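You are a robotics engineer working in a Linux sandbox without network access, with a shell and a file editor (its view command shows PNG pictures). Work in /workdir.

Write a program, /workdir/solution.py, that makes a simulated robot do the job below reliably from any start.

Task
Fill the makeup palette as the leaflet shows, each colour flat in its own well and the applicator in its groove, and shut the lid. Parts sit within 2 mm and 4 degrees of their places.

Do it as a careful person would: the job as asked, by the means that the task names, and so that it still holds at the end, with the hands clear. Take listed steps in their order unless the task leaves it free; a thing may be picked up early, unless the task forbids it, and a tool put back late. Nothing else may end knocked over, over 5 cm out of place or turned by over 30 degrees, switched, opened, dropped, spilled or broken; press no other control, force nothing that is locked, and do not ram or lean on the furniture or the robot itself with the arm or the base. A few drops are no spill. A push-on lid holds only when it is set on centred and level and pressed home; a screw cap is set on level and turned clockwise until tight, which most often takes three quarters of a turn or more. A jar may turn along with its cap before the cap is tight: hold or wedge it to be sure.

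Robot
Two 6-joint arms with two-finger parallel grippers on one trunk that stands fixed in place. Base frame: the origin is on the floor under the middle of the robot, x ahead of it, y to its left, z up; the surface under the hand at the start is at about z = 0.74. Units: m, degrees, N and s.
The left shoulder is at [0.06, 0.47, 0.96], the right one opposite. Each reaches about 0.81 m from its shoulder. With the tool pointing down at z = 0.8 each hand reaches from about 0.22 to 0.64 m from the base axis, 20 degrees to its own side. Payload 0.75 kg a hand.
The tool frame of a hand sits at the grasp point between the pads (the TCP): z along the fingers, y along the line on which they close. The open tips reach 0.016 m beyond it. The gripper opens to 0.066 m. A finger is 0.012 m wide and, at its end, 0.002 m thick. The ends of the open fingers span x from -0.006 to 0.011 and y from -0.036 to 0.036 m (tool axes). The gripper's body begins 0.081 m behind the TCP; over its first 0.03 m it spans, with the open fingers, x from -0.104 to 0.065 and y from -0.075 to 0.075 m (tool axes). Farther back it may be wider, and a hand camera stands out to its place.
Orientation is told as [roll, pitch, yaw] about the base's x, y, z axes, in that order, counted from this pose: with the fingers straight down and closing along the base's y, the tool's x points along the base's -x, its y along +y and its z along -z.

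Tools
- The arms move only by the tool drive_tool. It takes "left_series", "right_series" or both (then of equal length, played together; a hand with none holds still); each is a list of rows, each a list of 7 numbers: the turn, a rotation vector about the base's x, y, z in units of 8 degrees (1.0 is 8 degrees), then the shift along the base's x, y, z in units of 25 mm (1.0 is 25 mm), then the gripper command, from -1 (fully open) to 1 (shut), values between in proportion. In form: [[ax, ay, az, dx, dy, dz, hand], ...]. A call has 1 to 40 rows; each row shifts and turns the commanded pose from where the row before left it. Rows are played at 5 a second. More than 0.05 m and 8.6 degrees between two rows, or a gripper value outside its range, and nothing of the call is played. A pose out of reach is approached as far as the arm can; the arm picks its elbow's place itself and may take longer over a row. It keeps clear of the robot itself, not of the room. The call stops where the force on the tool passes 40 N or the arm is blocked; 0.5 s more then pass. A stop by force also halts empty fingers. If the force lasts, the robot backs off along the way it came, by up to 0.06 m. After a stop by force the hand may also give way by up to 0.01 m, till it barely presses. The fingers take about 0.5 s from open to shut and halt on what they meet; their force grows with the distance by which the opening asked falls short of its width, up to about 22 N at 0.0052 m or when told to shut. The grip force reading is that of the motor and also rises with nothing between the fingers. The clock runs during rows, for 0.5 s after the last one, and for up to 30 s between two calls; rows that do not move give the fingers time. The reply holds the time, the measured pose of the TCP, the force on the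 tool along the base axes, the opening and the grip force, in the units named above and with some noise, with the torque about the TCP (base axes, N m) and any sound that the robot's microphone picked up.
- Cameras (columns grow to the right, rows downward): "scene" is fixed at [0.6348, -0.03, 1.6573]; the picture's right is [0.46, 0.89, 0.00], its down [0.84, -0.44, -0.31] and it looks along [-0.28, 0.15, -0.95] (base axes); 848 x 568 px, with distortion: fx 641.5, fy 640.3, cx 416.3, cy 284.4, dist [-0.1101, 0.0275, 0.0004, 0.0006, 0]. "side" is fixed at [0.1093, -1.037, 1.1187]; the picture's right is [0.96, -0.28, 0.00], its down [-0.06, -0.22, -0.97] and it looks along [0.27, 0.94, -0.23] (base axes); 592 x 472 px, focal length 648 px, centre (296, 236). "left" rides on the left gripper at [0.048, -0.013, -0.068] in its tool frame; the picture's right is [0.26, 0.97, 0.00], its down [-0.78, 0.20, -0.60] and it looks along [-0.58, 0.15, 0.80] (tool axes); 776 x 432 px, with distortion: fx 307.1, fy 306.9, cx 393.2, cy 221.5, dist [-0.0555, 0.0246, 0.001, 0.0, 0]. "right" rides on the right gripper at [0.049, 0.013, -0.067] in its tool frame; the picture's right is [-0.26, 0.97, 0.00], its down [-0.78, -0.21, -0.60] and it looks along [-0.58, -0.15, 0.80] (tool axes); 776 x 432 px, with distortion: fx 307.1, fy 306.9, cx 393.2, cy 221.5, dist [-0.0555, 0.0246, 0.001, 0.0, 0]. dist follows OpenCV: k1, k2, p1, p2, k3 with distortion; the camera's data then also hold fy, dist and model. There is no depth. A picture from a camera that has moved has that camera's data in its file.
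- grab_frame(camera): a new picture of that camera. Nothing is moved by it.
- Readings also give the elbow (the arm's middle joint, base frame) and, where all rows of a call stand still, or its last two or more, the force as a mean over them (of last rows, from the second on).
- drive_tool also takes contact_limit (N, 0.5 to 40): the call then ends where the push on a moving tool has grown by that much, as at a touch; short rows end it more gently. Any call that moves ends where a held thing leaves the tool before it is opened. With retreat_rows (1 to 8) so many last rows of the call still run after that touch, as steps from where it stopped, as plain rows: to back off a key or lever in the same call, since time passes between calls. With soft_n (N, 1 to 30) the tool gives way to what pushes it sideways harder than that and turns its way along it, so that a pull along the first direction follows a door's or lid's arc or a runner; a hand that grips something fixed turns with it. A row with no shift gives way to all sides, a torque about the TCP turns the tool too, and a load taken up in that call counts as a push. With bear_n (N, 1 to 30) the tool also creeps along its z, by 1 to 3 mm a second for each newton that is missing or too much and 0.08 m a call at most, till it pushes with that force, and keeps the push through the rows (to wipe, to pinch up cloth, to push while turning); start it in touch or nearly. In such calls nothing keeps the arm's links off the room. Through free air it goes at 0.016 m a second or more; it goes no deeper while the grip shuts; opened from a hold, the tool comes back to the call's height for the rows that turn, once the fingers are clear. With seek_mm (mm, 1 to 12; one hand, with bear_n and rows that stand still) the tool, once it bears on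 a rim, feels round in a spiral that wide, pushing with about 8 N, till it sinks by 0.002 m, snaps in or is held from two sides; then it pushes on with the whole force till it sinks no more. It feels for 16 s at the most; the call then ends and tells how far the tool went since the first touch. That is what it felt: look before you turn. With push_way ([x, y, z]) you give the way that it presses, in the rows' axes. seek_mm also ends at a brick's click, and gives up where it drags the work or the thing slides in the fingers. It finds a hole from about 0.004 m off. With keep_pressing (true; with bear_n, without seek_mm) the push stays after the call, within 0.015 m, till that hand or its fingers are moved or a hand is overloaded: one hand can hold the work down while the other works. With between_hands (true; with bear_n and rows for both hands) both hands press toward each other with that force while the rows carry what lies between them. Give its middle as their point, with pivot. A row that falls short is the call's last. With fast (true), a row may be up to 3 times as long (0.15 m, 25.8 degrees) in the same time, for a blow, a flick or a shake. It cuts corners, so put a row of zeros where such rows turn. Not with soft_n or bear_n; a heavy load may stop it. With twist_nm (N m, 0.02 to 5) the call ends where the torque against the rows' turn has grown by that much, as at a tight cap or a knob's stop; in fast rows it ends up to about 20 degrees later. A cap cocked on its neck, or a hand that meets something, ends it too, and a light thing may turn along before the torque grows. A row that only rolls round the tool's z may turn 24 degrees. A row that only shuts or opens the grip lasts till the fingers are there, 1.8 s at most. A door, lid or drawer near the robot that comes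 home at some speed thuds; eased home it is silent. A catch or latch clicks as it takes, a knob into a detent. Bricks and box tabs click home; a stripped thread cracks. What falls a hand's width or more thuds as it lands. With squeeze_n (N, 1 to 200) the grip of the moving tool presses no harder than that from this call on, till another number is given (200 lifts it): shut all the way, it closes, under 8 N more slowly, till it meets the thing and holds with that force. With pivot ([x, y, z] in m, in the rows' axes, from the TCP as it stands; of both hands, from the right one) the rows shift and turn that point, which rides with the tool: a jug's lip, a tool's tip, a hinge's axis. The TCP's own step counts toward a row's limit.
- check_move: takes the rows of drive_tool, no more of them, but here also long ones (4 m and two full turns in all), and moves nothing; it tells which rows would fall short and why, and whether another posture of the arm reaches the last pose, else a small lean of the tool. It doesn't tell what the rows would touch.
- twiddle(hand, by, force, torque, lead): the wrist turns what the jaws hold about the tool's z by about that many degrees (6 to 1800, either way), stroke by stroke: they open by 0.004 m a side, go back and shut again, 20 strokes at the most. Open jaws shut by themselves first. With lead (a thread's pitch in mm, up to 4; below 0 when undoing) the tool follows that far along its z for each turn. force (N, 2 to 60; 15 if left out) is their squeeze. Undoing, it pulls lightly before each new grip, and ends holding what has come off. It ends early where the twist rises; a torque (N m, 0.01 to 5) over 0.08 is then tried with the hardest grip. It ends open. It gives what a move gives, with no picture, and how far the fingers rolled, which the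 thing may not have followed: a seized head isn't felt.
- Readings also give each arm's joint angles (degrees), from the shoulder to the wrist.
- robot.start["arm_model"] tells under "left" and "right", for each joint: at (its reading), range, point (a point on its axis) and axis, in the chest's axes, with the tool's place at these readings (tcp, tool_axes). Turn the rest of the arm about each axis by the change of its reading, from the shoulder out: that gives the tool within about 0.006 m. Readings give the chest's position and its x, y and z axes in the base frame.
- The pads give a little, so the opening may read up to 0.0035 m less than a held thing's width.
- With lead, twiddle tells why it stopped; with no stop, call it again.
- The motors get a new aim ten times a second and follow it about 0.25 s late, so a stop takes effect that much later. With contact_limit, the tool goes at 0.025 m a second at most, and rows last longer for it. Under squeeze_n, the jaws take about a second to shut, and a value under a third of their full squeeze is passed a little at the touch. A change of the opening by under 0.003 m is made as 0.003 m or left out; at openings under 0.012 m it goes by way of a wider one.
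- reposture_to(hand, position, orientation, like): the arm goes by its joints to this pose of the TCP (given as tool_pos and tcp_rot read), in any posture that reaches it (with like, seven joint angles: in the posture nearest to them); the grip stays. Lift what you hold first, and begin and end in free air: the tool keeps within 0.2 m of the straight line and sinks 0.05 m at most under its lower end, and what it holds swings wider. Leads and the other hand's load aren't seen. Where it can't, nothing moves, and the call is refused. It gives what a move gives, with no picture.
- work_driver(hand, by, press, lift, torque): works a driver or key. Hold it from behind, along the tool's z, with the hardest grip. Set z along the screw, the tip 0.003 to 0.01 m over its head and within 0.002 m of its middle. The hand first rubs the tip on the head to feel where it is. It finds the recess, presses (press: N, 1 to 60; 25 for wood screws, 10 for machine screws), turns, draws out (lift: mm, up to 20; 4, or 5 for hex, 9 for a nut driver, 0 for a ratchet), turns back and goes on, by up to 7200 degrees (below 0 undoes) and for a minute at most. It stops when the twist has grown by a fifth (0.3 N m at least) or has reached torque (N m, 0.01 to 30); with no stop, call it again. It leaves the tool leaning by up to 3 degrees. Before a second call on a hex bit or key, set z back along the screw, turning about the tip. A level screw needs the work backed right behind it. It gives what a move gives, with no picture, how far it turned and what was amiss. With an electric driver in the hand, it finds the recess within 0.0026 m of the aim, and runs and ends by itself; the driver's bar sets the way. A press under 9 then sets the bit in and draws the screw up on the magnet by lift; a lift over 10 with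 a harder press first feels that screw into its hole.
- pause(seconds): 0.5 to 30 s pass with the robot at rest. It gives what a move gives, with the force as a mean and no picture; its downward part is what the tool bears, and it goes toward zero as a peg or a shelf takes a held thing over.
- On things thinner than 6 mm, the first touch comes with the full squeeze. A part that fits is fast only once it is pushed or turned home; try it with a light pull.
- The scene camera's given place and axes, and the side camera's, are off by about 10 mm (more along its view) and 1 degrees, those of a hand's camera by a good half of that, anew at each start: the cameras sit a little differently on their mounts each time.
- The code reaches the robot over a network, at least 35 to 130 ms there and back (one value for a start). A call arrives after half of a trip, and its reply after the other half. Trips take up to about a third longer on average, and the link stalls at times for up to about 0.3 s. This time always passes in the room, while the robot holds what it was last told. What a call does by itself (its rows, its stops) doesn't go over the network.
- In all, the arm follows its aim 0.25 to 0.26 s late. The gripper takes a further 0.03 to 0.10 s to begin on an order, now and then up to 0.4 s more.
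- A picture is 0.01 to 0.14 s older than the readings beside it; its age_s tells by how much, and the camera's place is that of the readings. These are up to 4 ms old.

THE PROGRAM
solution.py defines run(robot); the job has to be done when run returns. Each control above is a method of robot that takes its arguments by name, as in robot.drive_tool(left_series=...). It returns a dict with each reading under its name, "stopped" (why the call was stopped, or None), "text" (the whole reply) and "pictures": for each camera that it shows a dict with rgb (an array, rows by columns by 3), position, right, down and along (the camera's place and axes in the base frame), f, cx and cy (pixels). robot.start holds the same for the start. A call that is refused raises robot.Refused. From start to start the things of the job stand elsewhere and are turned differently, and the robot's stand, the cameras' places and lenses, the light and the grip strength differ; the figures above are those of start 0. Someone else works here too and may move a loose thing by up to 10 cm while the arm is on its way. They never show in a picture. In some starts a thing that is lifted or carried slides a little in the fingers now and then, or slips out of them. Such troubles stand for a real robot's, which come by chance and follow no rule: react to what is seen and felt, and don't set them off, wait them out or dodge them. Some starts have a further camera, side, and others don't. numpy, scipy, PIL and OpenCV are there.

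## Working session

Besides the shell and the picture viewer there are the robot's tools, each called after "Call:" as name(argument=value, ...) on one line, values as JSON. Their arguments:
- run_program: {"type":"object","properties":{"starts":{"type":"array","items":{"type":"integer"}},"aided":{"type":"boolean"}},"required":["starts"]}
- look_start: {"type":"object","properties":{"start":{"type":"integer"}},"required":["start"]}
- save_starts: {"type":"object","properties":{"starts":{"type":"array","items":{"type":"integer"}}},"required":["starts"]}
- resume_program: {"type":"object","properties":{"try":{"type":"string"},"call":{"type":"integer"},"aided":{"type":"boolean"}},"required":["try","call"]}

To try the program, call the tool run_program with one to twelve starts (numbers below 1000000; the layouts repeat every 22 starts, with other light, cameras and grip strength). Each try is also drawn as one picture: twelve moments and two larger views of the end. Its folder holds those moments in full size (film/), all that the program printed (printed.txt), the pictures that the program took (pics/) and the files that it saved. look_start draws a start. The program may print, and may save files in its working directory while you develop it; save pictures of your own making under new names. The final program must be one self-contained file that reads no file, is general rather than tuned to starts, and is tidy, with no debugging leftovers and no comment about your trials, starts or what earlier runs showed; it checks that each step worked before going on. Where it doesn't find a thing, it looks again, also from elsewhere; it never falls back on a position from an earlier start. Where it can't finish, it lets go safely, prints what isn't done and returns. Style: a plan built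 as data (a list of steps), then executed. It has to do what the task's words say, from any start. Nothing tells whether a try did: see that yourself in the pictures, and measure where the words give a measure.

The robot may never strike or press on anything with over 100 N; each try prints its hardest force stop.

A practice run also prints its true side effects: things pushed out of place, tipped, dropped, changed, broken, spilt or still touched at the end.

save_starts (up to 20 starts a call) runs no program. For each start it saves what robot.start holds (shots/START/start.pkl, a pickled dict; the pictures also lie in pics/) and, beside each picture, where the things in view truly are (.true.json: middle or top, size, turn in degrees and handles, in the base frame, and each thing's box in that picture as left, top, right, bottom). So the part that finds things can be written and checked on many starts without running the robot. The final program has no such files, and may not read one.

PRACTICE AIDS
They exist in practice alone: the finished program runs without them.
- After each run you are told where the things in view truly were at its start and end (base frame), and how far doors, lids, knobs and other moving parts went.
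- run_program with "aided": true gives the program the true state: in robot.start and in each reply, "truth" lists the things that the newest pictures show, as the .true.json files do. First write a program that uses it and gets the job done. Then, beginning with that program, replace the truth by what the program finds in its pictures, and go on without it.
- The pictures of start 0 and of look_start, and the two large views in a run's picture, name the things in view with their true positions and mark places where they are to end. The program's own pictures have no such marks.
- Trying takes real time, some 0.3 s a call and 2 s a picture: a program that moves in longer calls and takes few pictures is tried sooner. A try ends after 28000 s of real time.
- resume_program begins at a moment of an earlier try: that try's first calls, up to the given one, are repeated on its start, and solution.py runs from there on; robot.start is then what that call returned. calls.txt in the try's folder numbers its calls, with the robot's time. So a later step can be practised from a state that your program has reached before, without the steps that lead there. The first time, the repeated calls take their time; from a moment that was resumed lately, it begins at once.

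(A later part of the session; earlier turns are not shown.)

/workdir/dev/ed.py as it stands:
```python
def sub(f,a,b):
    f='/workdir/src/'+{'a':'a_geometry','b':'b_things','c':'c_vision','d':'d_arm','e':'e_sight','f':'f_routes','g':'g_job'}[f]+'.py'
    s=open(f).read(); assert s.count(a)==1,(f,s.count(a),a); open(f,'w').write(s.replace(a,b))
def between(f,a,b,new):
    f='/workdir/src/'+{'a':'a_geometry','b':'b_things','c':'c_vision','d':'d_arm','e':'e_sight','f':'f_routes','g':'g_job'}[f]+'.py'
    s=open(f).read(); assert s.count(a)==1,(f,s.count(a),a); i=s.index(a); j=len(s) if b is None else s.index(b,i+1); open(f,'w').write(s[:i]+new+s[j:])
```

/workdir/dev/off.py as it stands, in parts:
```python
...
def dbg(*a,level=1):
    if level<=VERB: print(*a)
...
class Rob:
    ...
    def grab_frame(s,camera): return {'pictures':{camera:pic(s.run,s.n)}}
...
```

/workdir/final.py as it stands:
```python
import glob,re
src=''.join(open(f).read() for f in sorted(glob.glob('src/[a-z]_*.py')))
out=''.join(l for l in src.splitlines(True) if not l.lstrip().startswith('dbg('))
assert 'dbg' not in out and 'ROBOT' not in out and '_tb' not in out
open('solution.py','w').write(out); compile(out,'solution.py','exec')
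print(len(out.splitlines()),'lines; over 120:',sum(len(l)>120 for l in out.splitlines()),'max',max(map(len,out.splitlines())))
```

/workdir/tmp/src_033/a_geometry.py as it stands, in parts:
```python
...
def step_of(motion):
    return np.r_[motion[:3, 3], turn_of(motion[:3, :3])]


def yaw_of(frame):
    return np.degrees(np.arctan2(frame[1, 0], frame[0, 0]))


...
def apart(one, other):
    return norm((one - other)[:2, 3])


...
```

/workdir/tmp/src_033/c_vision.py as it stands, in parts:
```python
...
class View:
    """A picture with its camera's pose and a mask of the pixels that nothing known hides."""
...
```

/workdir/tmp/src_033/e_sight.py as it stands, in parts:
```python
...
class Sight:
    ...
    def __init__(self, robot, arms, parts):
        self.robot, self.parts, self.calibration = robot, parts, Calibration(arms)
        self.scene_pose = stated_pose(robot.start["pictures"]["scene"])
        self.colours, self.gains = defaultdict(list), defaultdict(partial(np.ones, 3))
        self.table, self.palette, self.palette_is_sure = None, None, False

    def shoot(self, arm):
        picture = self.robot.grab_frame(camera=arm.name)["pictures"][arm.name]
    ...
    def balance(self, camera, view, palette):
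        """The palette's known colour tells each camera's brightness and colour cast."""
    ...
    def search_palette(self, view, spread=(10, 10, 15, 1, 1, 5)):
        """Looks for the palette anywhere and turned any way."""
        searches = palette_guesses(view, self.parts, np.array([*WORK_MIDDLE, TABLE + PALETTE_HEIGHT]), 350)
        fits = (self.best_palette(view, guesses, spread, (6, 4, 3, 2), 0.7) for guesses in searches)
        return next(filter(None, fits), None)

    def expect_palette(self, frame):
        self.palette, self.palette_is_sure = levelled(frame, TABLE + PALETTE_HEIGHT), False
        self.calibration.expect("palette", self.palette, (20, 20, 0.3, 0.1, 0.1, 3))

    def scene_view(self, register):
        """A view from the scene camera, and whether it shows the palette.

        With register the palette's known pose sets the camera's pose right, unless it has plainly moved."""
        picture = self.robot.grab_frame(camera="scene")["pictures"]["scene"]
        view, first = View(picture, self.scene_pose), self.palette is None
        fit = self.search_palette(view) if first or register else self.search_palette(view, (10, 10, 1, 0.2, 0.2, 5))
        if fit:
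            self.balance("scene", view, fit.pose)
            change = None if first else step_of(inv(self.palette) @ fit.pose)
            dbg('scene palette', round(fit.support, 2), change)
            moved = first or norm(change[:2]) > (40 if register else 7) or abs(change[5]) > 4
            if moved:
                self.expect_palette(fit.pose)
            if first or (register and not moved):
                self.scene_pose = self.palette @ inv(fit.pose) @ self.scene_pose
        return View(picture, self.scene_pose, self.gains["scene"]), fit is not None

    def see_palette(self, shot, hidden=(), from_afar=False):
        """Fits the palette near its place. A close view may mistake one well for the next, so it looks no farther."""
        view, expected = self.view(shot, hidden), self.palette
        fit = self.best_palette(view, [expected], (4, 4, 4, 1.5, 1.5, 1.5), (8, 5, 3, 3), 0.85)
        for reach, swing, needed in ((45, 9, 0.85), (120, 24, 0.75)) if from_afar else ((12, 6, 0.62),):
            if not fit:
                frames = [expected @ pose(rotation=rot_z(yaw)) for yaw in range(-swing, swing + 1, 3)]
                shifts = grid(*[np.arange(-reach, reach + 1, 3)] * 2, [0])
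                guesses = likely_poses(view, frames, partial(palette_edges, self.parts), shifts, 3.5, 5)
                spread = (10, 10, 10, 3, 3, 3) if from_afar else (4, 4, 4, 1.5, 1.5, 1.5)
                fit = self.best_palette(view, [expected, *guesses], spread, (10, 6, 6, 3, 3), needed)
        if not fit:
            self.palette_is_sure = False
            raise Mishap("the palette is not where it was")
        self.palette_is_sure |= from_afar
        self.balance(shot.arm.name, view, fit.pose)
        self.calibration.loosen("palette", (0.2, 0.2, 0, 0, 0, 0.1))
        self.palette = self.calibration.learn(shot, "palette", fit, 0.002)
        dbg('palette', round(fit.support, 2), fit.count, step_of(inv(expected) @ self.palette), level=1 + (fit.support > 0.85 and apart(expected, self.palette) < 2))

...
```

```bash
cd /workdir; cat src/g_job.py
```

```text
# ---------------------------------------------------------------- moving about and finding things

Load = namedtuple("Load", "part stance held source")
ALL_ROUND = range(0, 360, 15)


class Bench:
    """The two arms, which move one at a time, and what is known of the things before them."""

    def __init__(self, robot):
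        self.robot, self.arms = robot, []
        self.arms += [Arm(robot, name, self.arms) for name in ("left", "right")]
        self.parts = [Part(*row) for row in LEAFLET]
        self.backs = {half: Back(half) for half in (ROUND, OBLONG)}
        self.sight = Sight(robot, self.arms, self.parts)
        self.load, self.parked = None, set()

    @property
    def room(self):
        return Room(self.sight.table, self.sight.palette)

    def move(self, arm, goal):
        self.parked.discard(arm)
        arm.follow(self.room.route(arm, goal, [carry(self.load.held, self.load.part.hull())] if self.load else []))

    def park(self, *arms):
        for arm in arms:
            if arm not in self.parked:
                self.move(arm, hand_pose(Stance(arm, False, 0, 0), np.array([250, arm.shoulder[1], 980])))
                self.parked.add(arm)

    def travel(self, arm, goal):
        """Takes a hand to the goal by a clear way, with the other one out of the way."""
        self.park(*(other for other in self.arms if other is not arm))
        self.move(arm, goal)

    def hover(self, options, places, sights):
        """Brings a hand to the first place or another, in the easiest stance from which its camera has the sights."""
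        room, best, choice = self.room, np.inf, None
        views = {arm: View(self.robot.start["pictures"][arm.name], arm.mount).hiding(np.eye(4), finger_hulls(50))
                 for arm in self.arms}
        for place, stance in product(places, options):
            cost = room.strain(stance, place, [0]) + norm(place - places[0]) / 80
            if cost < best:
                tool, view = hand_pose(stance, place), views[stance.arm]
                cost += abs(stance.arm.joints_for(tool) - stance.arm.joints).max() / 300
                cost += 3 * (1 - sample(view.free, view.project(inv(tool), sights)[None]).mean())
            if cost < best:
                best, choice = cost, (stance, place)
        if choice is None:
            raise Mishap("no hand reaches there")
        dbg('hover', choice[0].arm.name, choice[0][1:], choice[1] - places[0], round(best, 1), level=2)
        self.travel(choice[0].arm, hand_pose(*choice))
        return choice[0]

    def hover_over_palette(self, arms, offset, tilt):
        places = self.sight.palette[:3, 3] + offset + grid((0, -60, 60), (0, -60, 60, -120, 120), [0])
        sights = carry(self.sight.palette, grid(np.linspace(-90, 90, 7), np.linspace(-70, 70, 5), [0]))
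        return self.hover(stances(arms, ALL_ROUND, [tilt]), places, sights).arm

    def scan(self):
        """Views from the hands' cameras, high over the table."""
        for y in (0, 170, -170, 320, -320):
            sights = grid((350, 450, 550), (y - 100, y, y + 100), [TABLE])
            arm = self.hover(stances(self.arms, ALL_ROUND, [34]), grid((420, 360), [y], [930]), sights).arm
            arm.open_to(FULL_OPENING)
            yield self.sight.view(self.sight.shoot(arm))

    def survey(self, register=False):
        """Looks at the whole table with the hands out of the way."""
        self.park(*self.arms)
        view, found = self.sight.scene_view(register)
        if not found and not self.sight.palette_is_sure:
            fit = next(filter(None, map(self.sight.search_palette, self.scan())), None)
            if fit is None:
                raise Mishap("the palette is nowhere to be seen")
            self.sight.expect_palette(fit.pose)
        for part in self.parts:
            if part.seated is None and (part.pose is None or register):
                part.pose = self.sight.search_part(view, part, np.array([*WORK_MIDDLE, RAIL_LEVEL]), 400)
                dbg(part.name, None if part.pose is None else part.pose[:3, 3], level=1 + (part.pose is not None))
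        rows = [part.pose[0, 3] for part in self.parts if part.pose is not None] or [self.sight.palette[0, 3]]
        last_row = self.sight.table.last_row if self.sight.table else np.median(rows) + 55
        self.sight.table = Table(view, self.sight.palette, last_row)
        return view

    def calibrate(self, arm):
        """Learns where the camera sits from the fingers, and the joints' errors from looks at the palette."""
        self.hover_over_palette([arm], (-50, -60 * arm.side, 110), 26)
        shots = []
        for width in (24, 45, FULL_OPENING):
            arm.open_to(width)
            shots.append(self.sight.shoot(arm))
        mount = fit_mount(shots)
        if mount is None:
            raise Mishap(f"the {arm.name} fingers don't show clearly")
        arm.mount = mount
        self.sight.see_palette(shots[-1], from_afar=True)
        for offset, tilt in (((-30, -70 * arm.side, 50), 12), ((-30, -20 * arm.side, 40), 38)):
            self.hover_over_palette([arm], offset, tilt)
            self.sight.see_palette(self.sight.shoot(arm))

    def locate_palette(self):
        """Finds the palette again if it was not where it was expected."""
        if self.sight.palette_is_sure:
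            return
        self.survey()
        calibrated = [arm for arm in self.arms if arm.mount is not arm.stated_mount]
        if len(calibrated) == 2:
            arm = self.hover_over_palette(calibrated, (-50, 0, 110), 26)
            arm.open_to(FULL_OPENING)
            self.sight.see_palette(self.sight.shoot(arm), from_afar=True)
            self.survey(register=True)

    def find(self, part):
        """The part's pose as the scene camera shows it, or else a hand's camera; None if none does."""
        searches = chain([(self.survey(), np.array([*WORK_MIDDLE, RAIL_LEVEL]), 400)],
                         ((view, np.r_[view.pose[:2, 3], RAIL_LEVEL], 220) for view in self.scan()))
        finds = (self.sight.search_part(view, part, centre, radius) for view, centre, radius in searches)
        return next((found for found in finds if found is not None), None)


# ---------------------------------------------------------------- the job

# Straight walls by which the palette can be pinched: middle, direction, thickness, and the wells beside them.
WALLS = [((58, 26), 0, 8.7, {"highlighter", "blusher"}), ((58, -10), 0, 8.7, {"blusher", "bronzer"}),
         ((87.7, 8), 90, 14.0, {"blusher"}), ((87.7, -28), 90, 14.0, {"bronzer"}),
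         ((-35, -66), 0, 9.8, {"applicator"}), ((35, -66), 0, 9.8, {"applicator"})]

# Places behind the open lid for the fingertips: how far from its middle, and how far below its free edge.
HOOK_PLACES = [(along, 15) for along in (0, -35, 35, -65, 65, -80, 80)] + [(-80, 45), (80, 45)]
LID_FALLS = 40.0

Hook = namedtuple("Hook", "strain stance along depth")


class Job(Bench):
    """The steps of the job. Each checks its outcome and raises Mishap where it has to be done again."""

    lid_is_shut = False

    # ---- the palette's place

    def all_in_reach(self, palette, limit):
        room, left = Room(self.sight.table, palette), [part for part in self.parts if part.seated is None]
        pushed = pose((len(left), 0, 0)) @ palette      # each part may push it a little
        return (all(room.is_easy(self.arms, part, palette @ part.seat, limit) for part in reversed(left))
                and all(room.is_easy(self.arms, part, part.pose, 9) for part in left if part.pose is not None)
                and self.best_hook(pushed) is not None)

    def hardest_way(self, palette):
        """The strain of the part that is hardest to bring to its well."""
        left = [part for part in self.parts if part.seated is None and part.pose is not None]
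        return max((self.easiest_way(part, palette, self.bare_spots(part, palette)).strain for part in left), default=0)

    def best_pinch(self, goal):
        """The easiest wall and stance for drawing the palette to the goal: strain, wall, thickness, stance."""
        start, filled = self.sight.palette, {part.name for part in self.parts if part.seated is not None}
        rooms, best = (self.room, Room(self.sight.table, goal)), (np.inf,)
        for middle, direction, thickness, wells in WALLS:
            wall = np.array([*middle, -GRIP_DEPTH])
            for stance in stances(self.arms, [] if wells & filled else [direction, direction + 180], TILTS[:4]):
                strain = sum(room.strain(stance._replace(heading=stance.heading + yaw_of(frame)), carry(frame, wall))
                             for room, frame in zip(rooms, (start, goal)))
                best = min(best, (strain, wall, thickness, stance), key=lambda choice: choice[0])
        return best

    def handy_places(self):
        """Poses of the palette, over bare table, in which all that is left to do is within reach; the nearest first."""
        start, rim = self.sight.palette, outline(PALETTE_HALF, spacing=8)[0]
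        moves = grid(np.arange(-160, 41, 20), np.arange(-60, 61, 20), [0], [0], [0], (0, -12, 12))
        for limit, move in product((1.5, 3, 6), sorted(moves, key=lambda move: norm(move * (1, 1, 0, 0, 0, 2.5)))):
            way = [nudge(share * move, start[:3, 3]) @ start for share in np.linspace(0.2, 1, 5)]
            if min(self.sight.table.gap(carry(frame, rim)) for frame in way) > 9 and self.all_in_reach(way[-1], limit):
                if self.best_pinch(way[-1])[0] < 12:
                    yield way[-1]

    def better_place(self):
        """The nearest handy place from which every part has an easy way, or else the least bad of the first few."""
        best, least = None, np.inf
        for place in islice(self.handy_places(), 16):
            strain = self.hardest_way(pose((10, 0, 0)) @ place)
            dbg('place', place[:2, 3], round(yaw_of(place)), round(strain, 1))
            best, least = (place, strain) if strain < least else (best, least)
            if least < 9:
                break
        if best is None:
            raise Mishap("there is no better place for the palette")
        return best

    def bring_palette_near(self):
        """Where a well or the lid can't be reached, pinches a wall of the palette and draws it along the table."""
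        self.locate_palette()
        if self.all_in_reach(self.sight.palette, 6) and self.hardest_way(self.sight.palette) < np.inf:
            return
        goal = self.better_place()
        _, wall, thickness, stance = self.best_pinch(goal)
        dbg('shift', step_of(inv(self.sight.palette) @ goal), goal[:2, 3], wall, stance.arm.name, stance[1:])
        arm = stance.arm

        def pinching(palette, height):
            aligned = stance._replace(heading=stance.heading + yaw_of(palette))
            return hand_pose(aligned, carry(palette, wall) + height * UP)

        self.travel(arm, pinching(self.sight.palette, 30))
        arm.open_to(thickness + 20)
        self.sight.see_palette(self.sight.shoot(arm))
        arm.go_straight(pinching(self.sight.palette, 11), 7)
        self.sight.see_palette(self.sight.shoot(arm))
        arm.open_to(thickness + (6 if wall[1] < -60 else 12))
        missing = arm.sink(grip_point(stance), carry(self.sight.palette, wall), 1.4, GRIP_DEPTH + 1)
        arm.open_to(0)
        dbg('pinch', missing, arm.width)
        if missing[2] < -2 or not thickness - 4.5 < arm.width < thickness + 2:
            raise Mishap("the fingers missed the palette's wall")
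        self.sight.palette_is_sure = False
        start = self.sight.palette
        for share in (0.1, 0.25, 0.5, 0.75, 1, 1):      # each leg makes up for the drag that the one before has shown
            arm.go_straight(pinching(start @ nudge(share * step_of(inv(start) @ goal)), 0.5), 5)
        arm.relax()
        arm.open_to(thickness + 5)
        arm.rise_to(TRAVEL_LEVEL)
        self.sight.expect_palette(goal)
        self.locate_palette()
        dbg('shifted', step_of(inv(goal) @ self.sight.palette))
        if apart(self.sight.palette, goal) > 15:
            raise Mishap("the palette didn't come along")

    # ---- the parts

    def fill(self, part):
        """Brings the part into its well, by way of the bare table where no one grasp will do."""
        if part.seated is not None:
            return
        self.locate_palette()
        if part.pose is None:
            self.locate_part(part)
        if apart(part.pose, self.sight.palette @ part.seat) < 8 and self.examine(part):
            return
        for _ in range(3):
            if part.pose is None:
                self.locate_part(part)
            grasp = self.approach(part, self.next_grasp)
            self.take(part, grasp.take)
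            if off_palette(self.sight.palette, grasp.target[:3, 3]) < 0:
                self.insert(part, grasp.give)
                if self.examine(part, grasp.give):
                    return
                raise Mishap(f"the {part.name} doesn't lie flat in its well")
            self.set_down(grasp.give, grasp.target)
            part.tried = []
        raise Mishap(f"the {part.name} didn't get to its well")

    def locate_part(self, part):
        """Finds a part whose place isn't known. A pan that has fallen and doesn't show may lie face down."""
        part.pose = self.find(part)
        if part.pose is None:
            part.pose, part.not_at = self.sight.palette @ part.seat, []     # the next try first looks at its well
            if part.may_have_fallen and part.half != STICK and self.turn_over(self.backs[part.half]):
                raise Mishap(f"the {part.name} lay face down")
            raise Mishap(f"the {part.name} is nowhere to be seen")

    def bare_spots(self, part, palette):
        """Poses for the part on the bare table, well apart: near its way, and midway between the arms."""
        middle, margin = (part.pose + palette @ part.seat)[:3, 3] / 2, part.half[0] + 30
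        others = [other.pose[:3, 3] for other in self.parts if other.pose is not None and other is not part]
        places = [place for place in grid(np.arange(290, 560, 20), np.arange(-340, 341, 20), [TABLE + PART_HEIGHT])
                  if min(self.sight.table.gap([place]), off_palette(palette, place)) > margin]
        chosen = []
        for count, remoteness in ((3, lambda at: at[0] + 3 * abs(at[1])), (12, lambda at: norm(at - middle))):
            for place in sorted(places, key=remoteness):
                if len(chosen) < count and all(norm(place - other) > 80 for other in others + chosen):
                    chosen.append(place)
        return [pose(place, rot_z(yaw)) for place in chosen for yaw in range(0, 180, 180 if part.half == ROUND else 30)]

    def easiest_way(self, part, palette, spots):
        """The first grasp on the way to the well, with the whole way's strain.

        A part that lies askew or awkwardly goes to one of the spots first."""
        room, seat = Room(self.sight.table, palette), palette @ part.seat
< truncated lines 283-334 >
...  top, width = part.pose[:3, 3], part.width_across(part.pose, stance.heading)
        goal = top - GRIP_DEPTH * UP
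        if off_palette(self.sight.palette, top) < 0:
            goal[2] = TABLE + PALETTE_HEIGHT + TIP_OVERHANG
        arm.open_to(width + 9)
        part.missed, part.may_have_fallen = part.missed + [stance.heading], True
        for last in (False, False, True):
            missing = arm.sink(point, goal, 1.4, top[2] - goal[2] - 1)
            arm.relax()
            arrived = abs(missing[2]) < 1.3 and norm(missing[:2]) < 2.2 and arm.height_of(point) > goal[2] - 2
            if (arrived or last) and arm.height_of(point) < max(goal[2] + 1.9, top[2] - 1.2):
                break
            dbg('again', missing, goal - carry(arm.tool, point))
            arm.go_straight(hand_pose(stance, top + 6 * UP), 8)
        else:
            raise Mishap(f"the fingers don't get round the {part.name}")
        arm.open_to(0)
        dbg('grip', missing, 'now', goal - carry(arm.tool, point), 'width', round(arm.width, 1))
        quarter = 0 if part.half == ROUND else 90 * round(wrap(yaw_of(part.pose) - stance.heading) / 90)
        held = inv(arm.tool) @ pose(top, rot_z(stance.heading + quarter))
        held[1, 3] = 0
        self.load, part.pose, part.not_at = Load(part, stance, held, part.pose), None, []
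        self.check_grip()
        part.missed = []
        arm.rise_to(TRAVEL_LEVEL)
        self.check_grip()

    def check_grip(self):
        part, stance, held, _ = self.load
        if not -4.5 < stance.arm.width - 2 * part.half[int(abs(held[1, 1]) > 0.7)] < 1.5:
            raise Mishap(f"the {part.name} is not squarely between the fingers")

    def poised(self, stance, target, height):
        """The tool pose, as near to the stance as can be, that holds the load level at this height over the target."""
        frame = self.load.part.twin(target, yaw_of(hand_pose(stance, UP) @ self.load.held))
        return pose(height * UP) @ frame @ inv(self.load.held)

    def release(self, arm):
        self.load = None
        arm.open_to(arm.width + 7)
        arm.rise_to(TRAVEL_LEVEL)

    def set_down(self, stance, target):
        """Lays the load on the table or back on its rails."""
        arm, part, held = stance.arm, self.load.part, self.load.held
        self.travel(arm, self.poised(stance, target, TRAVEL_LEVEL - 5 - carry(target, part.hull())[:, 2].min()))
        self.check_grip()
        arm.go_straight(self.poised(stance, target, 14), 7)
        arm.sink(held[:3, 3], target[:3, 3] + UP, 2.0, 2)
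        arm.press(held[:3, 3], target[2, 3] - 1)
        arm.relax()
        dbg('set down', carry(arm.tool, held[:3, 3]) - target[:3, 3])
        self.release(arm)
        part.pose, part.may_have_fallen = target, False

    def look_at_load(self):
        """Looks where the load sits in the fingers and where the palette lies."""
        self.check_grip()
        part, stance, held, _ = self.load
        shot = self.sight.shoot(stance.arm)
        self.load = self.load._replace(held=self.sight.see_held(shot, part, held))
        self.sight.see_palette(shot, [carry(self.load.held, part.hull(1))])

    def insert(self, part, stance):
        """Lowers the load into its well and lets go only once it has entered."""
        arm = stance.arm
        self.travel(arm, self.poised(stance, self.sight.palette @ part.seat, WELL_DEPTH + 22))
        self.look_at_load()
        for _ in range(4):
            arm.go_straight(self.poised(stance, self.sight.palette @ part.seat, WELL_DEPTH + 6), 6)
            self.look_at_load()
            base, brim = carry(self.load.held, -PART_HEIGHT * UP), (self.sight.palette @ part.well)[:3, 3]
            depth = arm.height_of(grip_point(stance)) - TIP_OVERHANG - arm.height_of(base)
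            aim = brim - rot_z(stance.heading) @ (0.3, 0, 0.8)      # the tips creep ahead as they press
            arm.sink(base, aim, 0.8, 1.6)
            arm.press(base, brim[2] - min(depth, WELL_DEPTH))
            dbg('pressed: free', round(depth, 1), 'at', carry(arm.tool, base) - brim)
            dbg('truth', part)
            if brim[2] - arm.height_of(base) < WELL_DEPTH - 0.7:
                arm.rock(base)
                self.sight.calibration.loosen("palette", (1, 1, 0, 0, 0, 0.6))
            arm.relax()
            dbg('at release:', carry(arm.tool, base) - brim)
            dbg('truth', part)
            entered = brim - carry(arm.tool, base)
            if entered[2] > (CHAMFER + np.clip(depth, 1.5, 3.4)) / 2 and norm(entered[:2]) < 3.5:
                return self.release(arm)
        raise Mishap(f"the {part.name} doesn't go into its well")

    def examine(self, part, stance=None):
        """Looks at the well from two places and tells whether the part lies flat in it."""
        seat = self.sight.palette @ part.seat
        over, sights = seat[:3, 3] + 30 * UP, carry(seat, part.outline(2)[0])
        if stance is None:
            stance = self.hover(stances(self.arms, ALL_ROUND, (18, 34)), [over], sights)
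        stance.arm.open_to(50)
        views = [self.sight.palette_view(self.sight.shoot(stance.arm), part)]
        asides = np.array([(-45, 0, 10), (-30, 35, 10), (-30, -35, 10), (35, 0, 25), (0, 0, 55)])
        self.hover([stance], over + asides @ rot_z(stance.heading).T, sights)
        views.append(self.sight.palette_view(self.sight.shoot(stance.arm), part))
        lie, flat = lie_of(part, views)
        dbg('truth', part)
        if flat:
            part.seated, part.pose = lie, None
        else:
            part.pose = None if lie is None else self.sight.palette @ lie
        return part.seated is not None

    def inspect(self):
        """Looks over the filled palette, and more closely at any part that doesn't show in its well."""
        self.locate_palette()
        view = self.survey()
        fit = self.sight.best_palette(view, [self.sight.palette], (10, 10, 1, 0.2, 0.2, 5), (6, 4, 3, 2), 0.7)
        for part in self.parts:
            if part.seated is not None and not (fit and has_colour(view, part, fit.pose @ part.seated, PALETTE_COLOUR)):
                dbg('doubtful', part.name)
                part.seated, part.pose = None, self.sight.palette @ part.seat
        for part in self.parts:
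            self.fill(part)

    # ---- a pan that has fallen on its face

    def turning_grasp(self, back):
        """The grasp that stands the pan on its edge at a bare spot, or failing that, one that lays it there."""
        room, spots = self.room, self.bare_spots(back, self.sight.palette)
        for holds, rise in ((TURNING_HOLDS, 9), (LEVEL_HOLDS, 0)):
            grasps = (room.best_grasp(self.arms, back, back.pose, pose(rise * UP) @ spot, holds) for spot in spots)
            best = min(grasps, key=lambda grasp: grasp.strain)
            if best.strain < np.inf:
                return best
        raise Mishap(f"no hand reaches the {back.name}")

    def turn_over(self, back):
        """Stands an overturned pan on its edge and tips it onto its back; tells whether there was one."""
        back.pose = self.find(back)
        if back.pose is None:
            back.not_at = []
            return False
        for _ in range(3):
            grasp = self.approach(back, self.turning_grasp)
            self.take(back, grasp.take)
            lying = hand_pose(grasp.give, grasp.target[:3, 3]) @ self.load.held
            lying[2, 3] += TABLE - carry(lying, back.hull())[:, 2].min()
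            self.set_down(grasp.give, lying)
            if lean_of(lying) > 45:
                self.topple(grasp.give.arm, back)
                return True
        raise Mishap(f"there is no room to turn the {back.name}")

    def topple(self, arm, back):
        """Pushes a standing pan over, toward its back, with the shut fingertips."""
        hull, way = carry(back.pose, back.hull()), unit(back.pose[:3, 2] * (1, 1, 0))
        touch = np.r_[hull.mean(0)[:2], hull[:, 2].max() - 7]
        arm.rise_to(touch[2] + 30)
        stance = self.hover(stances([arm], ALL_ROUND), [touch - 22 * way + 30 * UP], hull)
        arm.open_to(0)
        for reach in (-22, 12):
            arm.go_straight(hand_pose(stance, touch + reach * way), 6)
        arm.rise_to(TRAVEL_LEVEL)

    # ---- the lid

    def best_hook(self, palette):
        """The easiest way to hook the open lid, or None. Fingers that lie along the lid are best."""
        room, lid_room, hooks = Room(self.sight.table, None, SHUT_FINGERS), Room(None, palette), []
        for stance in stances(self.arms, ALL_ROUND, range(10, 81, 10)):
            crossing = hand_pose(stance, UP)[:3, 2] @ lid_frame(palette, LID_OPEN)[:3, 2]
            hooks += [Hook((crossing / 0.45) ** 2 + (along / 70) ** 2 + (stance.tilt / 70) ** 2 + depth / 40,
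                           stance, along, depth) for along, depth in HOOK_PLACES]
        best, least = None, np.inf
        for hook in sorted(hooks, key=lambda hook: hook.strain):
            if hook.strain >= least:
                break
            way, strain = hook_way(palette, hook, (LID_OPEN, 80, LID_FALLS)), hook.strain
            for place in way:
                strain += room.tightness(hook.stance, place) / 3 if strain < least else 0
            if strain < least and lid_room.gaps(hand_pose(hook.stance, way[2]))[3] > 8:
                best, least = hook, strain
        dbg('hook', round(least, 1), best and (best.stance.arm.name, best.stance[1:], best[2:]))
        return best

    def shut_lid(self):
        """Tips the lid with the shut fingertips till it sinks by itself; the catch clicks as it takes."""
        self.locate_palette()
        hook = self.best_hook(self.sight.palette)
        if hook is None:
            raise Mishap("no hand reaches behind the lid")
        arm, way = hook.stance.arm, hook_way(self.sight.palette, hook, np.arange(LID_OPEN, LID_FALLS, -3))
        clear, ready, behind, *arc = (hand_pose(hook.stance, place) for place in way)
        arm.open_to(0)
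        self.travel(arm, clear)
        arm.go_straight(ready, 6)
        dbg('ready', step_of(inv(ready) @ arm.tool))
        arm.go_straight(behind, 6)
        dbg('behind', step_of(inv(behind) @ arm.tool))
        arm.clicked = False
        arm.follow(list(map(arm.joints_for, arc)))
        arm.play(arm.rest(15))
        dbg('lid', arm.clicked, ROBOT.truth.get('palette lid', {}).get('now'))
        if not arm.clicked:
            self.press_lid()
        self.lid_is_shut = True

    def press_lid(self):
        """Presses on a front corner of the lid, which tells by its height whether it is down."""
        self.survey()
        corners = carry(self.sight.palette, [(75, -56, 30), (-75, -56, 30)])
        stance = self.hover(stances(self.arms, ALL_ROUND), corners, corners)
        arm, point = stance.arm, grip_point(stance)
        arm.open_to(0)
        arm.clicked = False
        arm.sink(point, np.r_[carry(arm.tool, point)[:2], TABLE + PALETTE_HEIGHT + 2], 4, 0)
        arm.press(point, TABLE + PALETTE_HEIGHT)
        arm.relax()
        height = arm.height_of(point) - TABLE - PALETTE_HEIGHT
        arm.rise_to(TRAVEL_LEVEL)
        dbg('lid height', height, arm.clicked)
        if not arm.clicked and not 6 < height < 11:
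            raise Mishap("the lid is not shut")

    # ---- after a mishap, and at the end

    def let_go(self):
        """Puts back what is still held, or failing that lowers it where it is, and lifts the hands off the work."""
        if self.load is not None:
            part, stance, held, source = self.load
            try:
                self.check_grip()
                stance.arm.rise_to(TRAVEL_LEVEL)
                self.set_down(stance, source)
            except Mishap:
                if stance.arm.width > part.half[1]:
                    place = carry(stance.arm.tool, held[:3, 3])
                    stance.arm.sink(held[:3, 3], np.r_[place[:2], TABLE + PART_HEIGHT], 10, 0)
                self.release(stance.arm)
        for arm in self.arms:
            if arm not in self.parked:
                if arm.grip == 1:
                    arm.open_to(arm.width + 6)
                arm.rise_to(TRAVEL_LEVEL)

    def clear_hands(self):
        self.let_go()
        self.park(*self.arms)


def hook_way(palette, hook, angles):
    """The fingertips' places: far from and near to the open lid's edge, behind it, and on it at each angle."""
    _, stance, along, depth = hook
    fingers, way = hand_pose(stance, UP)[:3, 2], []
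    for angle in angles:
        lid = lid_frame(palette, angle)
        x, y, z = fingers @ lid[:3, :3]
        overlap = min(depth / max(y, 0.01), (PALETTE_HALF[0] + along * np.sign(x)) / max(abs(x), 0.01))
        way.append(carry(lid, (along, depth - LID_LENGTH, 4 + (max(z, 0) + 0.3) * overlap)))
        if len(way) == 1:
            behind = way[0] + 10 * lid[:3, 2]
            way = [behind - (overlap + 28) * fingers, behind - (overlap + 8) * fingers, behind, way[0]]
    return way


# ---------------------------------------------------------------- the plan

Step = namedtuple("Step", "name action essential")     # without an essential step the later ones make no sense
TRIES = 8


def make_plan(job):
    *pans, applicator = (Step(f"put in the {part.name}", partial(job.fill, part), False) for part in job.parts)
    return [
        Step("find the palette and the parts", job.survey, True),
        *(Step(f"calibrate the {arm.name} arm", partial(job.calibrate, arm), True) for arm in reversed(job.arms)),
        Step("set the scene camera right", partial(job.survey, register=True), True),
        Step("bring the wells and the lid within reach", job.bring_palette_near, False),
        *pans,
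        Step("keep the lid within reach", job.bring_palette_near, False),
        applicator,
        Step("check that every part lies in its place", job.inspect, True),
        Step("shut the lid", job.shut_lid, True),
    ]


def carry_out(job, step):
    """Tries a step till it works, setting things straight in between, and tells whether it did."""
    for attempt in range(TRIES):
        try:
            job.let_go()
            if attempt:
                job.locate_palette()
            step.action()
            return True
        except Exception as trouble:
            dbg('MISHAP', repr(trouble) if isinstance(trouble, Mishap) else _tb.format_exc())
            print(f"{step.name}: {trouble}")
    return False


def run(robot):
    job = Job(robot)
    for step in make_plan(job):
        if not carry_out(job, step) and step.essential:
            break
    carry_out(job, Step("clear the hands", job.clear_hands, True))
    not_done = [f"the {part.name} is not in its place" for part in job.parts if part.seated is None]
    not_done += ["the lid is not shut"] * (not job.lid_is_shut) + ["the hands are not clear"] * (len(job.parked) < 2)
    print("Not done: " + "; ".join(not_done) if not_done else "The palette is filled and shut.")
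```

```bash
cd /workdir; ls runs | tail -30; cat runs/033_start213/printed.txt; cat tmp/r5.py; cat dev/off.py; cat dev/endcheck.py
```

```text
028_start110
028_start111
029_start112
029_start113
029_start114
029_start115
029_start116
029_start117
029_start118
029_start119
029_start120
029_start121
029_start125
029_start147
030_start114
030_start125
031_start114
032_start114
033_start202
033_start203
033_start204
033_start205
033_start206
033_start207
033_start208
033_start209
033_start210
033_start211
033_start212
033_start213
bring the wells and the lid within reach: there is no better place for the palette
bring the wells and the lid within reach: there is no better place for the palette
bring the wells and the lid within reach: there is no better place for the palette
bring the wells and the lid within reach: there is no better place for the palette
bring the wells and the lid within reach: there is no better place for the palette
bring the wells and the lid within reach: there is no better place for the palette
bring the wells and the lid within reach: there is no better place for the palette
bring the wells and the lid within reach: there is no better place for the palette
put in the white: the white is not where it was
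put in the white: the palette is not where it was
put in the black: the black doesn't lie flat in its well
put in the highlighter: no hand can bring the highlighter to its well
The palette is filled and shut.
exec(open('/workdir/dev/off.py').read())
VERB=1
r=Rob('033_start213'); job=Job(r); S=job.sight
for n,reg in ((7,False),(50,True),(51,False),(60,True),(61,False),(70,True)):
    r.n=n
    if reg: S.palette=pose((536,7,754),rot_z(79))@pose((0,-2,0)); S.palette_is_sure=True
    S.scene_view(reg); print(n,S.palette[:3,3],yaw_of(S.palette),S.palette_is_sure)
print(open('/workdir/runs/033_start213/calls.txt').read().split('\n')[:70])
"""offline state from the pictures of a run without log"""
import pickle,types,glob,json,numpy as np
from PIL import Image
src=''.join(open(f).read() for f in sorted(glob.glob('/workdir/src/[a-z]_*.py'))); exec(src)
VERB=0
def dbg(*a,level=1):
    if level<=VERB: print(*a)
np.set_printoptions(suppress=True,precision=2,linewidth=200,legacy='1.25')
def pic(run,n,cam='*'):
    f=glob.glob(f'/workdir/runs/{run}/pics/{n:03d}_{cam}.png')[0]; p=json.load(open(f[:-3]+'json')); p['rgb']=np.array(Image.open(f).convert('RGB')); return p
class Rob:
    def __init__(s,run):
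        s.run=run; s.start=pickle.load(open('/workdir/shots/0/start.pkl','rb')); s.start['pictures']['scene']=pic(run,0,'scene'); s.n=7
    def grab_frame(s,camera): return {'pictures':{camera:pic(s.run,s.n)}}
def job_of(run,n,palette=None):
    r=Rob(run); job=Job(r); job.park=lambda *a:None; r.n=7; job.sight.palette_is_sure=True; job.survey()
    if palette is not None: job.sight.palette=pose((palette[0],palette[1],754),rot_z(palette[2]))@pose((0,-2,0))
    job.sight.palette_is_sure=True; r.n=n; job.survey(register=True); job.sight.palette_is_sure=True
    return job,r
import numpy as np,sys
W=np.array([(-68,44),(-32,44),(4,44),(-68,8),(-32,8),(4,8),(-68,-28),(-32,-28),(4,-28),(58,44),(58,8),(58,-28),(0,-56.5)],float)
for line in sys.stdin:
    v=line.split()
    if not v: continue
    s=v[0]; v=np.array(v[1:],float); c,yaw,P,Y=v[:2],v[2],v[3:29].reshape(13,2),v[29:]
    best=None
    for d in np.linspace(-.5,.5,11):
        a=np.radians(yaw+d); R=np.array([[np.cos(a),-np.sin(a)],[np.sin(a),np.cos(a)]])
        e=np.linalg.norm((P-c)@R+(0,2)-W,axis=1)
        if best is None or e.sum()<best.sum(): best=e
    print(s,'worst offset mm',best.max().round(1),'worst turn',abs((Y-yaw+90)%180-90).max())
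```

```bash
cd /workdir; grep -n "def apart" -A4 src/a_geometry.py; grep -n "def yaw_of" -A4 src/a_geometry.py; grep -n "def levelled" -A6 src/a_geometry.py; cat dev/ed.py; cat build.sh; sed -n 1,80p runs/033_start213/calls.txt | cut -c1-150
```

```text
72:def apart(one, other):
73-    return norm((one - other)[:2, 3])
74-
75-
76-def wrap(angle, period=360):
60:def yaw_of(frame):
61-    return np.degrees(np.arctan2(frame[1, 0], frame[0, 0]))
62-
63-
64-def lean_of(frame):
68:def levelled(frame, height):
69-    return pose((*frame[:2, 3], height), rot_z(yaw_of(frame)))
70-
71-
72-def apart(one, other):
73-    return norm((one - other)[:2, 3])
74-
def sub(f,a,b):
    f='/workdir/src/'+{'a':'a_geometry','b':'b_things','c':'c_vision','d':'d_arm','e':'e_sight','f':'f_routes','g':'g_job'}[f]+'.py'
    s=open(f).read(); assert s.count(a)==1,(f,s.count(a),a); open(f,'w').write(s.replace(a,b))
def between(f,a,b,new):
    f='/workdir/src/'+{'a':'a_geometry','b':'b_things','c':'c_vision','d':'d_arm','e':'e_sight','f':'f_routes','g':'g_job'}[f]+'.py'
    s=open(f).read(); assert s.count(a)==1,(f,s.count(a),a); i=s.index(a); j=len(s) if b is None else s.index(b,i+1); open(f,'w').write(s[:i]+new+s[j:])
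cat src/[a-z]_*.py dev/hook.py ${1:+dev/$1.py} > solution.py && python3 -m py_compile solution.py && echo built
1 0.8 s reposture_to
2 7.2 s drive_tool
3 8.0 s reposture_to
4 15.4 s drive_tool
5 15.5 s grab_frame
6 29.0 s drive_tool
7 30.4 s drive_tool
8 32.0 s drive_tool
9 32.1 s grab_frame
10 33.5 s drive_tool
11 33.6 s grab_frame
12 35.2 s drive_tool
13 35.3 s grab_frame
14 38.9 s drive_tool
15 38.9 s grab_frame
16 48.6 s drive_tool
17 57.2 s drive_tool
18 59.8 s drive_tool
19 59.9 s grab_frame
20 68.7 s drive_tool
21 70.9 s drive_tool
22 79.5 s drive_tool
23 81.5 s drive_tool
24 83.1 s drive_tool
25 83.2 s grab_frame
26 84.8 s drive_tool
27 84.9 s grab_frame
28 86.5 s drive_tool
29 86.6 s grab_frame
30 89.7 s drive_tool
31 89.7 s grab_frame
32 100.0 s drive_tool
33 108.6 s drive_tool
34 112.2 s drive_tool
35 112.3 s grab_frame
36 121.0 s drive_tool
37 123.4 s drive_tool
38 123.5 s grab_frame
39 128.6 s grab_frame
40 138.1 s drive_tool
41 139.5 s drive_tool
42 140.9 s drive_tool
43 141.0 s grab_frame
44 149.9 s drive_tool
45 151.3 s drive_tool
46 151.4 s grab_frame
47 173.3 s grab_frame
48 182.8 s drive_tool
49 184.2 s drive_tool
50 185.6 s drive_tool
51 185.7 s grab_frame
52 194.6 s drive_tool
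53 195.9 s drive_tool
54 196.0 s grab_frame
55 201.0 s grab_frame
56 210.6 s drive_tool
57 212.0 s drive_tool
58 213.4 s drive_tool
59 213.5 s grab_frame
60 222.3 s drive_tool
61 223.8 s drive_tool
62 223.8 s grab_frame
63 244.9 s grab_frame
64 254.4 s drive_tool
65 255.8 s drive_tool
66 257.2 s drive_tool
67 257.3 s grab_frame
68 266.2 s drive_tool
69 267.6 s drive_tool
70 267.7 s grab_frame
71 272.6 s grab_frame
72 282.1 s drive_tool
73 283.5 s drive_tool
74 284.9 s drive_tool
75 285.0 s grab_frame
76 293.9 s drive_tool
77 295.3 s drive_tool
78 295.4 s grab_frame
79 317.3 s grab_frame
80 326.9 s drive_tool
```

```bash
cd /workdir; cat > tmp/e9.py <<'EOF'
exec(open('dev/ed.py').read())
between('e','    def scene_view(self, register):','    def see_palette(','''    def scene_view(self, register):
        """A view from the scene camera, and whether it shows the palette.

        With register the palette's known pose sets the camera's pose right, unless it has moved since the last view."""
        picture = self.robot.grab_frame(camera="scene")["pictures"]["scene"]
        view, first = View(picture, self.scene_pose), self.last_seen is None
        fit = self.search_palette(view) if first or register else self.search_palette(view, (10, 10, 1, 0.2, 0.2, 5))
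        if fit:
            self.balance("scene", view, fit.pose)
            known = [] if first else [self.palette] + [view.pose @ self.last_seen] * register
            dbg('scene palette', round(fit.support, 2), [step_of(inv(frame) @ fit.pose) for frame in known])
            moved = all(apart(frame, fit.pose) > 7 or abs(yaw_of(inv(frame) @ fit.pose)) > 4 for frame in known)
            self.last_seen = inv(view.pose) @ fit.pose
            if moved:
                self.expect_palette(fit.pose)
            if first or (register and not moved):
                self.scene_pose = self.palette @ inv(fit.pose) @ self.scene_pose
        return View(picture, self.scene_pose, self.gains["scene"]), fit is not None

''')
sub('e','''        self.table, self.palette, self.palette_is_sure = None, None, False
''','''        self.table, self.palette, self.palette_is_sure = None, None, False
        self.last_seen = None       # the palette in the scene camera's own frame
''')
EOF
python3 tmp/e9.py; ls runs/033_start213/pics | head -70 | tr '\n' ' '; python3 tmp/r5.py 2>&1 | cut -c1-220 | head -20
```

```text
000_left.json 000_left.png 000_right.json 000_right.png 000_scene.json 000_scene.png 000_side.json 000_side.png 007_scene.json 007_scene.png 012_right.json 012_right.png 014_right.json 014_right.png 017_right.json 017_right.png 019_right.json 019_right.png 025_right.json 025_right.png 033_left.json 033_left.png 036_left.json 036_left.png 038_left.json 038_left.png 040_left.json 040_left.png 046_left.json 046_left.png 050_scene.json 050_scene.png 051_scene.json 051_scene.png 056_right.json 056_right.png 060_scene.json 060_scene.png 061_scene.json 061_scene.png 066_right.json 066_right.png 070_scene.json 070_scene.png 071_scene.json 071_scene.png 076_right.json 076_right.png 080_scene.json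 080_scene.png 081_scene.json 081_scene.png 085_right.json 085_right.png 089_scene.json 089_scene.png 090_scene.json 090_scene.png 094_right.json 094_right.png 098_scene.json 098_scene.png 099_scene.json 099_scene.png 1008_left.json 1008_left.png 1010_left.json 1010_left.png 1016_right.json 1016_right.png scene palette 1.0 []
7 [571.93  -3.19 754.  ] 79.01554945457127 False
scene palette 1.0 [array([ -3.16, -35.15,  -0.02,  -0.28,  -0.11,   0.05]), array([-0.01,  0.07, -0.02, -0.28, -0.11,  0.04])]
50 [537.96   6.62 754.  ] 79.0 True
scene palette 1.0 [array([-0.04, -0.08, -0.1 ,  0.03, -0.  , -0.04])]
51 [537.96   6.62 754.  ] 79.0 True
scene palette 1.0 [array([-0.18, -0.22, -0.61, -0.03,  0.06, -0.  ]), array([-0.14, -0.14, -0.51, -0.06,  0.06,  0.04])]
60 [537.96   6.62 754.  ] 79.0 True
scene palette 1.0 [array([-0.01, -0.07, -0.08,  0.03, -0.  , -0.06])]
61 [537.96   6.62 754.  ] 79.0 True
scene palette 1.0 [array([-0.13, -0.19, -0.47,  0.03,  0.03, -0.05]), array([-0.12, -0.12, -0.39,  0.  ,  0.03,  0.01])]
70 [537.96   6.62 754.  ] 79.0 True
['1 0.8 s reposture_to', '2 7.2 s drive_tool', '3 8.0 s reposture_to', '4 15.4 s drive_tool', '5 15.5 s grab_frame', '6 29.0 s drive_tool', '7 30.4 s drive_tool', '8 32.0 s drive_tool', '9 32.1 s grab_frame', '10 33.5 s 
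```

```bash
cd /workdir; python3 final.py; python3 dev/unused.py; diff tmp/final_033.py solution.py; wc -l solution.py; awk 'length>120' solution.py | wc -l
```

```text
1813 lines; over 120: 0 max 120
def run
local finger_edges _eye
908a909
>         self.last_seen = None       # the palette in the scene camera's own frame
949c950
<         With register the palette's known pose sets the camera's pose right, unless it has plainly moved."""
---
>         With register the palette's known pose sets the camera's pose right, unless it has moved since the last view."""
951c952
<         view, first = View(picture, self.scene_pose), self.palette is None
---
>         view, first = View(picture, self.scene_pose), self.last_seen is None
955,956c956,958
<             change = None if first else step_of(inv(self.palette) @ fit.pose)
<             moved = first or norm(change[:2]) > (40 if register else 7) or abs(change[5]) > 4
---
>             known = [] if first else [self.palette] + [view.pose @ self.last_seen] * register
>             moved = all(apart(frame, fit.pose) > 7 or abs(yaw_of(inv(frame) @ fit.pose)) > 4 for frame in known)
>             self.last_seen = inv(view.pose) @ fit.pose
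1813 solution.py
0
```

Call:
run_program(starts=[213])

```text
start 213: the program ran to its end; ended at 1309 s after 696 calls; force stops 0; side effects: none; picture: runs/034_start213/film.png
truly, at the start (base frame, m): makeup palette middle [0.536, 0.007, 0.748], turned 79.0 degrees; white eyeshadow pan middle [0.515, 0.16, 0.76], turned -90.0 degrees; yellow eyeshadow pan middle [0.46, 0.16, 0.76], turned -90.0 degrees; orange eyeshadow pan middle [0.57, 0.215, 0.76], turned -90.0 degrees; red eyeshadow pan middle [0.46, 0.27, 0.76], turned -90.0 degrees; purple eyeshadow pan middle [0.57, 0.16, 0.76], turned -90.0 degrees; blue eyeshadow pan middle [0.515, 0.27, 0.76], turned -90.0 degrees; green eyeshadow pan middle [0.46, 0.215, 0.76], turned -90.0 degrees; brown eyeshadow pan middle [0.57, 0.27, 0.76], turned -90.0 degrees; black eyeshadow pan middle [0.515, 0.215, 0.76], turned -90.0 degrees; highlighter pan middle [0.525, -0.164, 0.76], turned -85.0 degrees; blusher pan middle [0.47, -0.166, 0.76], turned -85.0 degrees; bronzer pan middle [0.58, -0.162, 0.76], turned -85.0 degrees; applicator middle [0.527, -0.229, 0.76], turned 2.0 degrees; palette lid middle [0.432, 0.027, 0.82], turned to 113.5 degrees (shut 0.0, open 115.0); blusher board middle [0.525, -0.189, 0.748], turned -88.0 degrees
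truly, at the end (base frame, m): makeup palette middle [0.397, 0.021, 0.748], turned 82.0 degrees; white eyeshadow pan middle [0.346, -0.04, 0.753], turned -127.0 degrees; yellow eyeshadow pan middle [0.351, -0.005, 0.753], turned -123.0 degrees; orange eyeshadow pan middle [0.356, 0.031, 0.753], turned -164.0 degrees; red eyeshadow pan middle [0.381, -0.046, 0.753], turned -99.0 degrees; purple eyeshadow pan middle [0.387, -0.01, 0.753], turned -129.0 degrees; blue eyeshadow pan middle [0.391, 0.026, 0.753], turned -140.0 degrees; green eyeshadow pan middle [0.417, -0.051, 0.753], turned -98.0 degrees; brown eyeshadow pan middle [0.423, -0.015, 0.753], turned -126.0 degrees; black eyeshadow pan middle [0.427, 0.021, 0.753], turned -122.0 degrees; highlighter pan middle [0.363, 0.084, 0.753], turned -98.0 degrees; blusher pan middle [0.4, 0.079, 0.753], turned -97.0 degrees; bronzer pan middle [0.435, 0.075, 0.753], turned -98.0 degrees; applicator middle [0.455, 0.012, 0.753], turned -98.0 degrees; blue towel middle [0.376, -0.736, 0.745], its own corners [[0.37, -0.791, 0.748], [0.241, -0.905, 0.743], [0.483, -0.907, 0.743], [0.529, -0.609, 0.743]], 72% lying open; eyeshadow board middle [0.515, 0.215, 0.748], turned -90.0 degrees
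truly, parts that move: palette lid turns from 0 (shut) to 115 (open) degrees: 113.5 at the start, -0 to 115 on the way, -0 at the end
put in the highlighter: the highlighter doesn't lie flat in its well
The palette is filled and shut.
```

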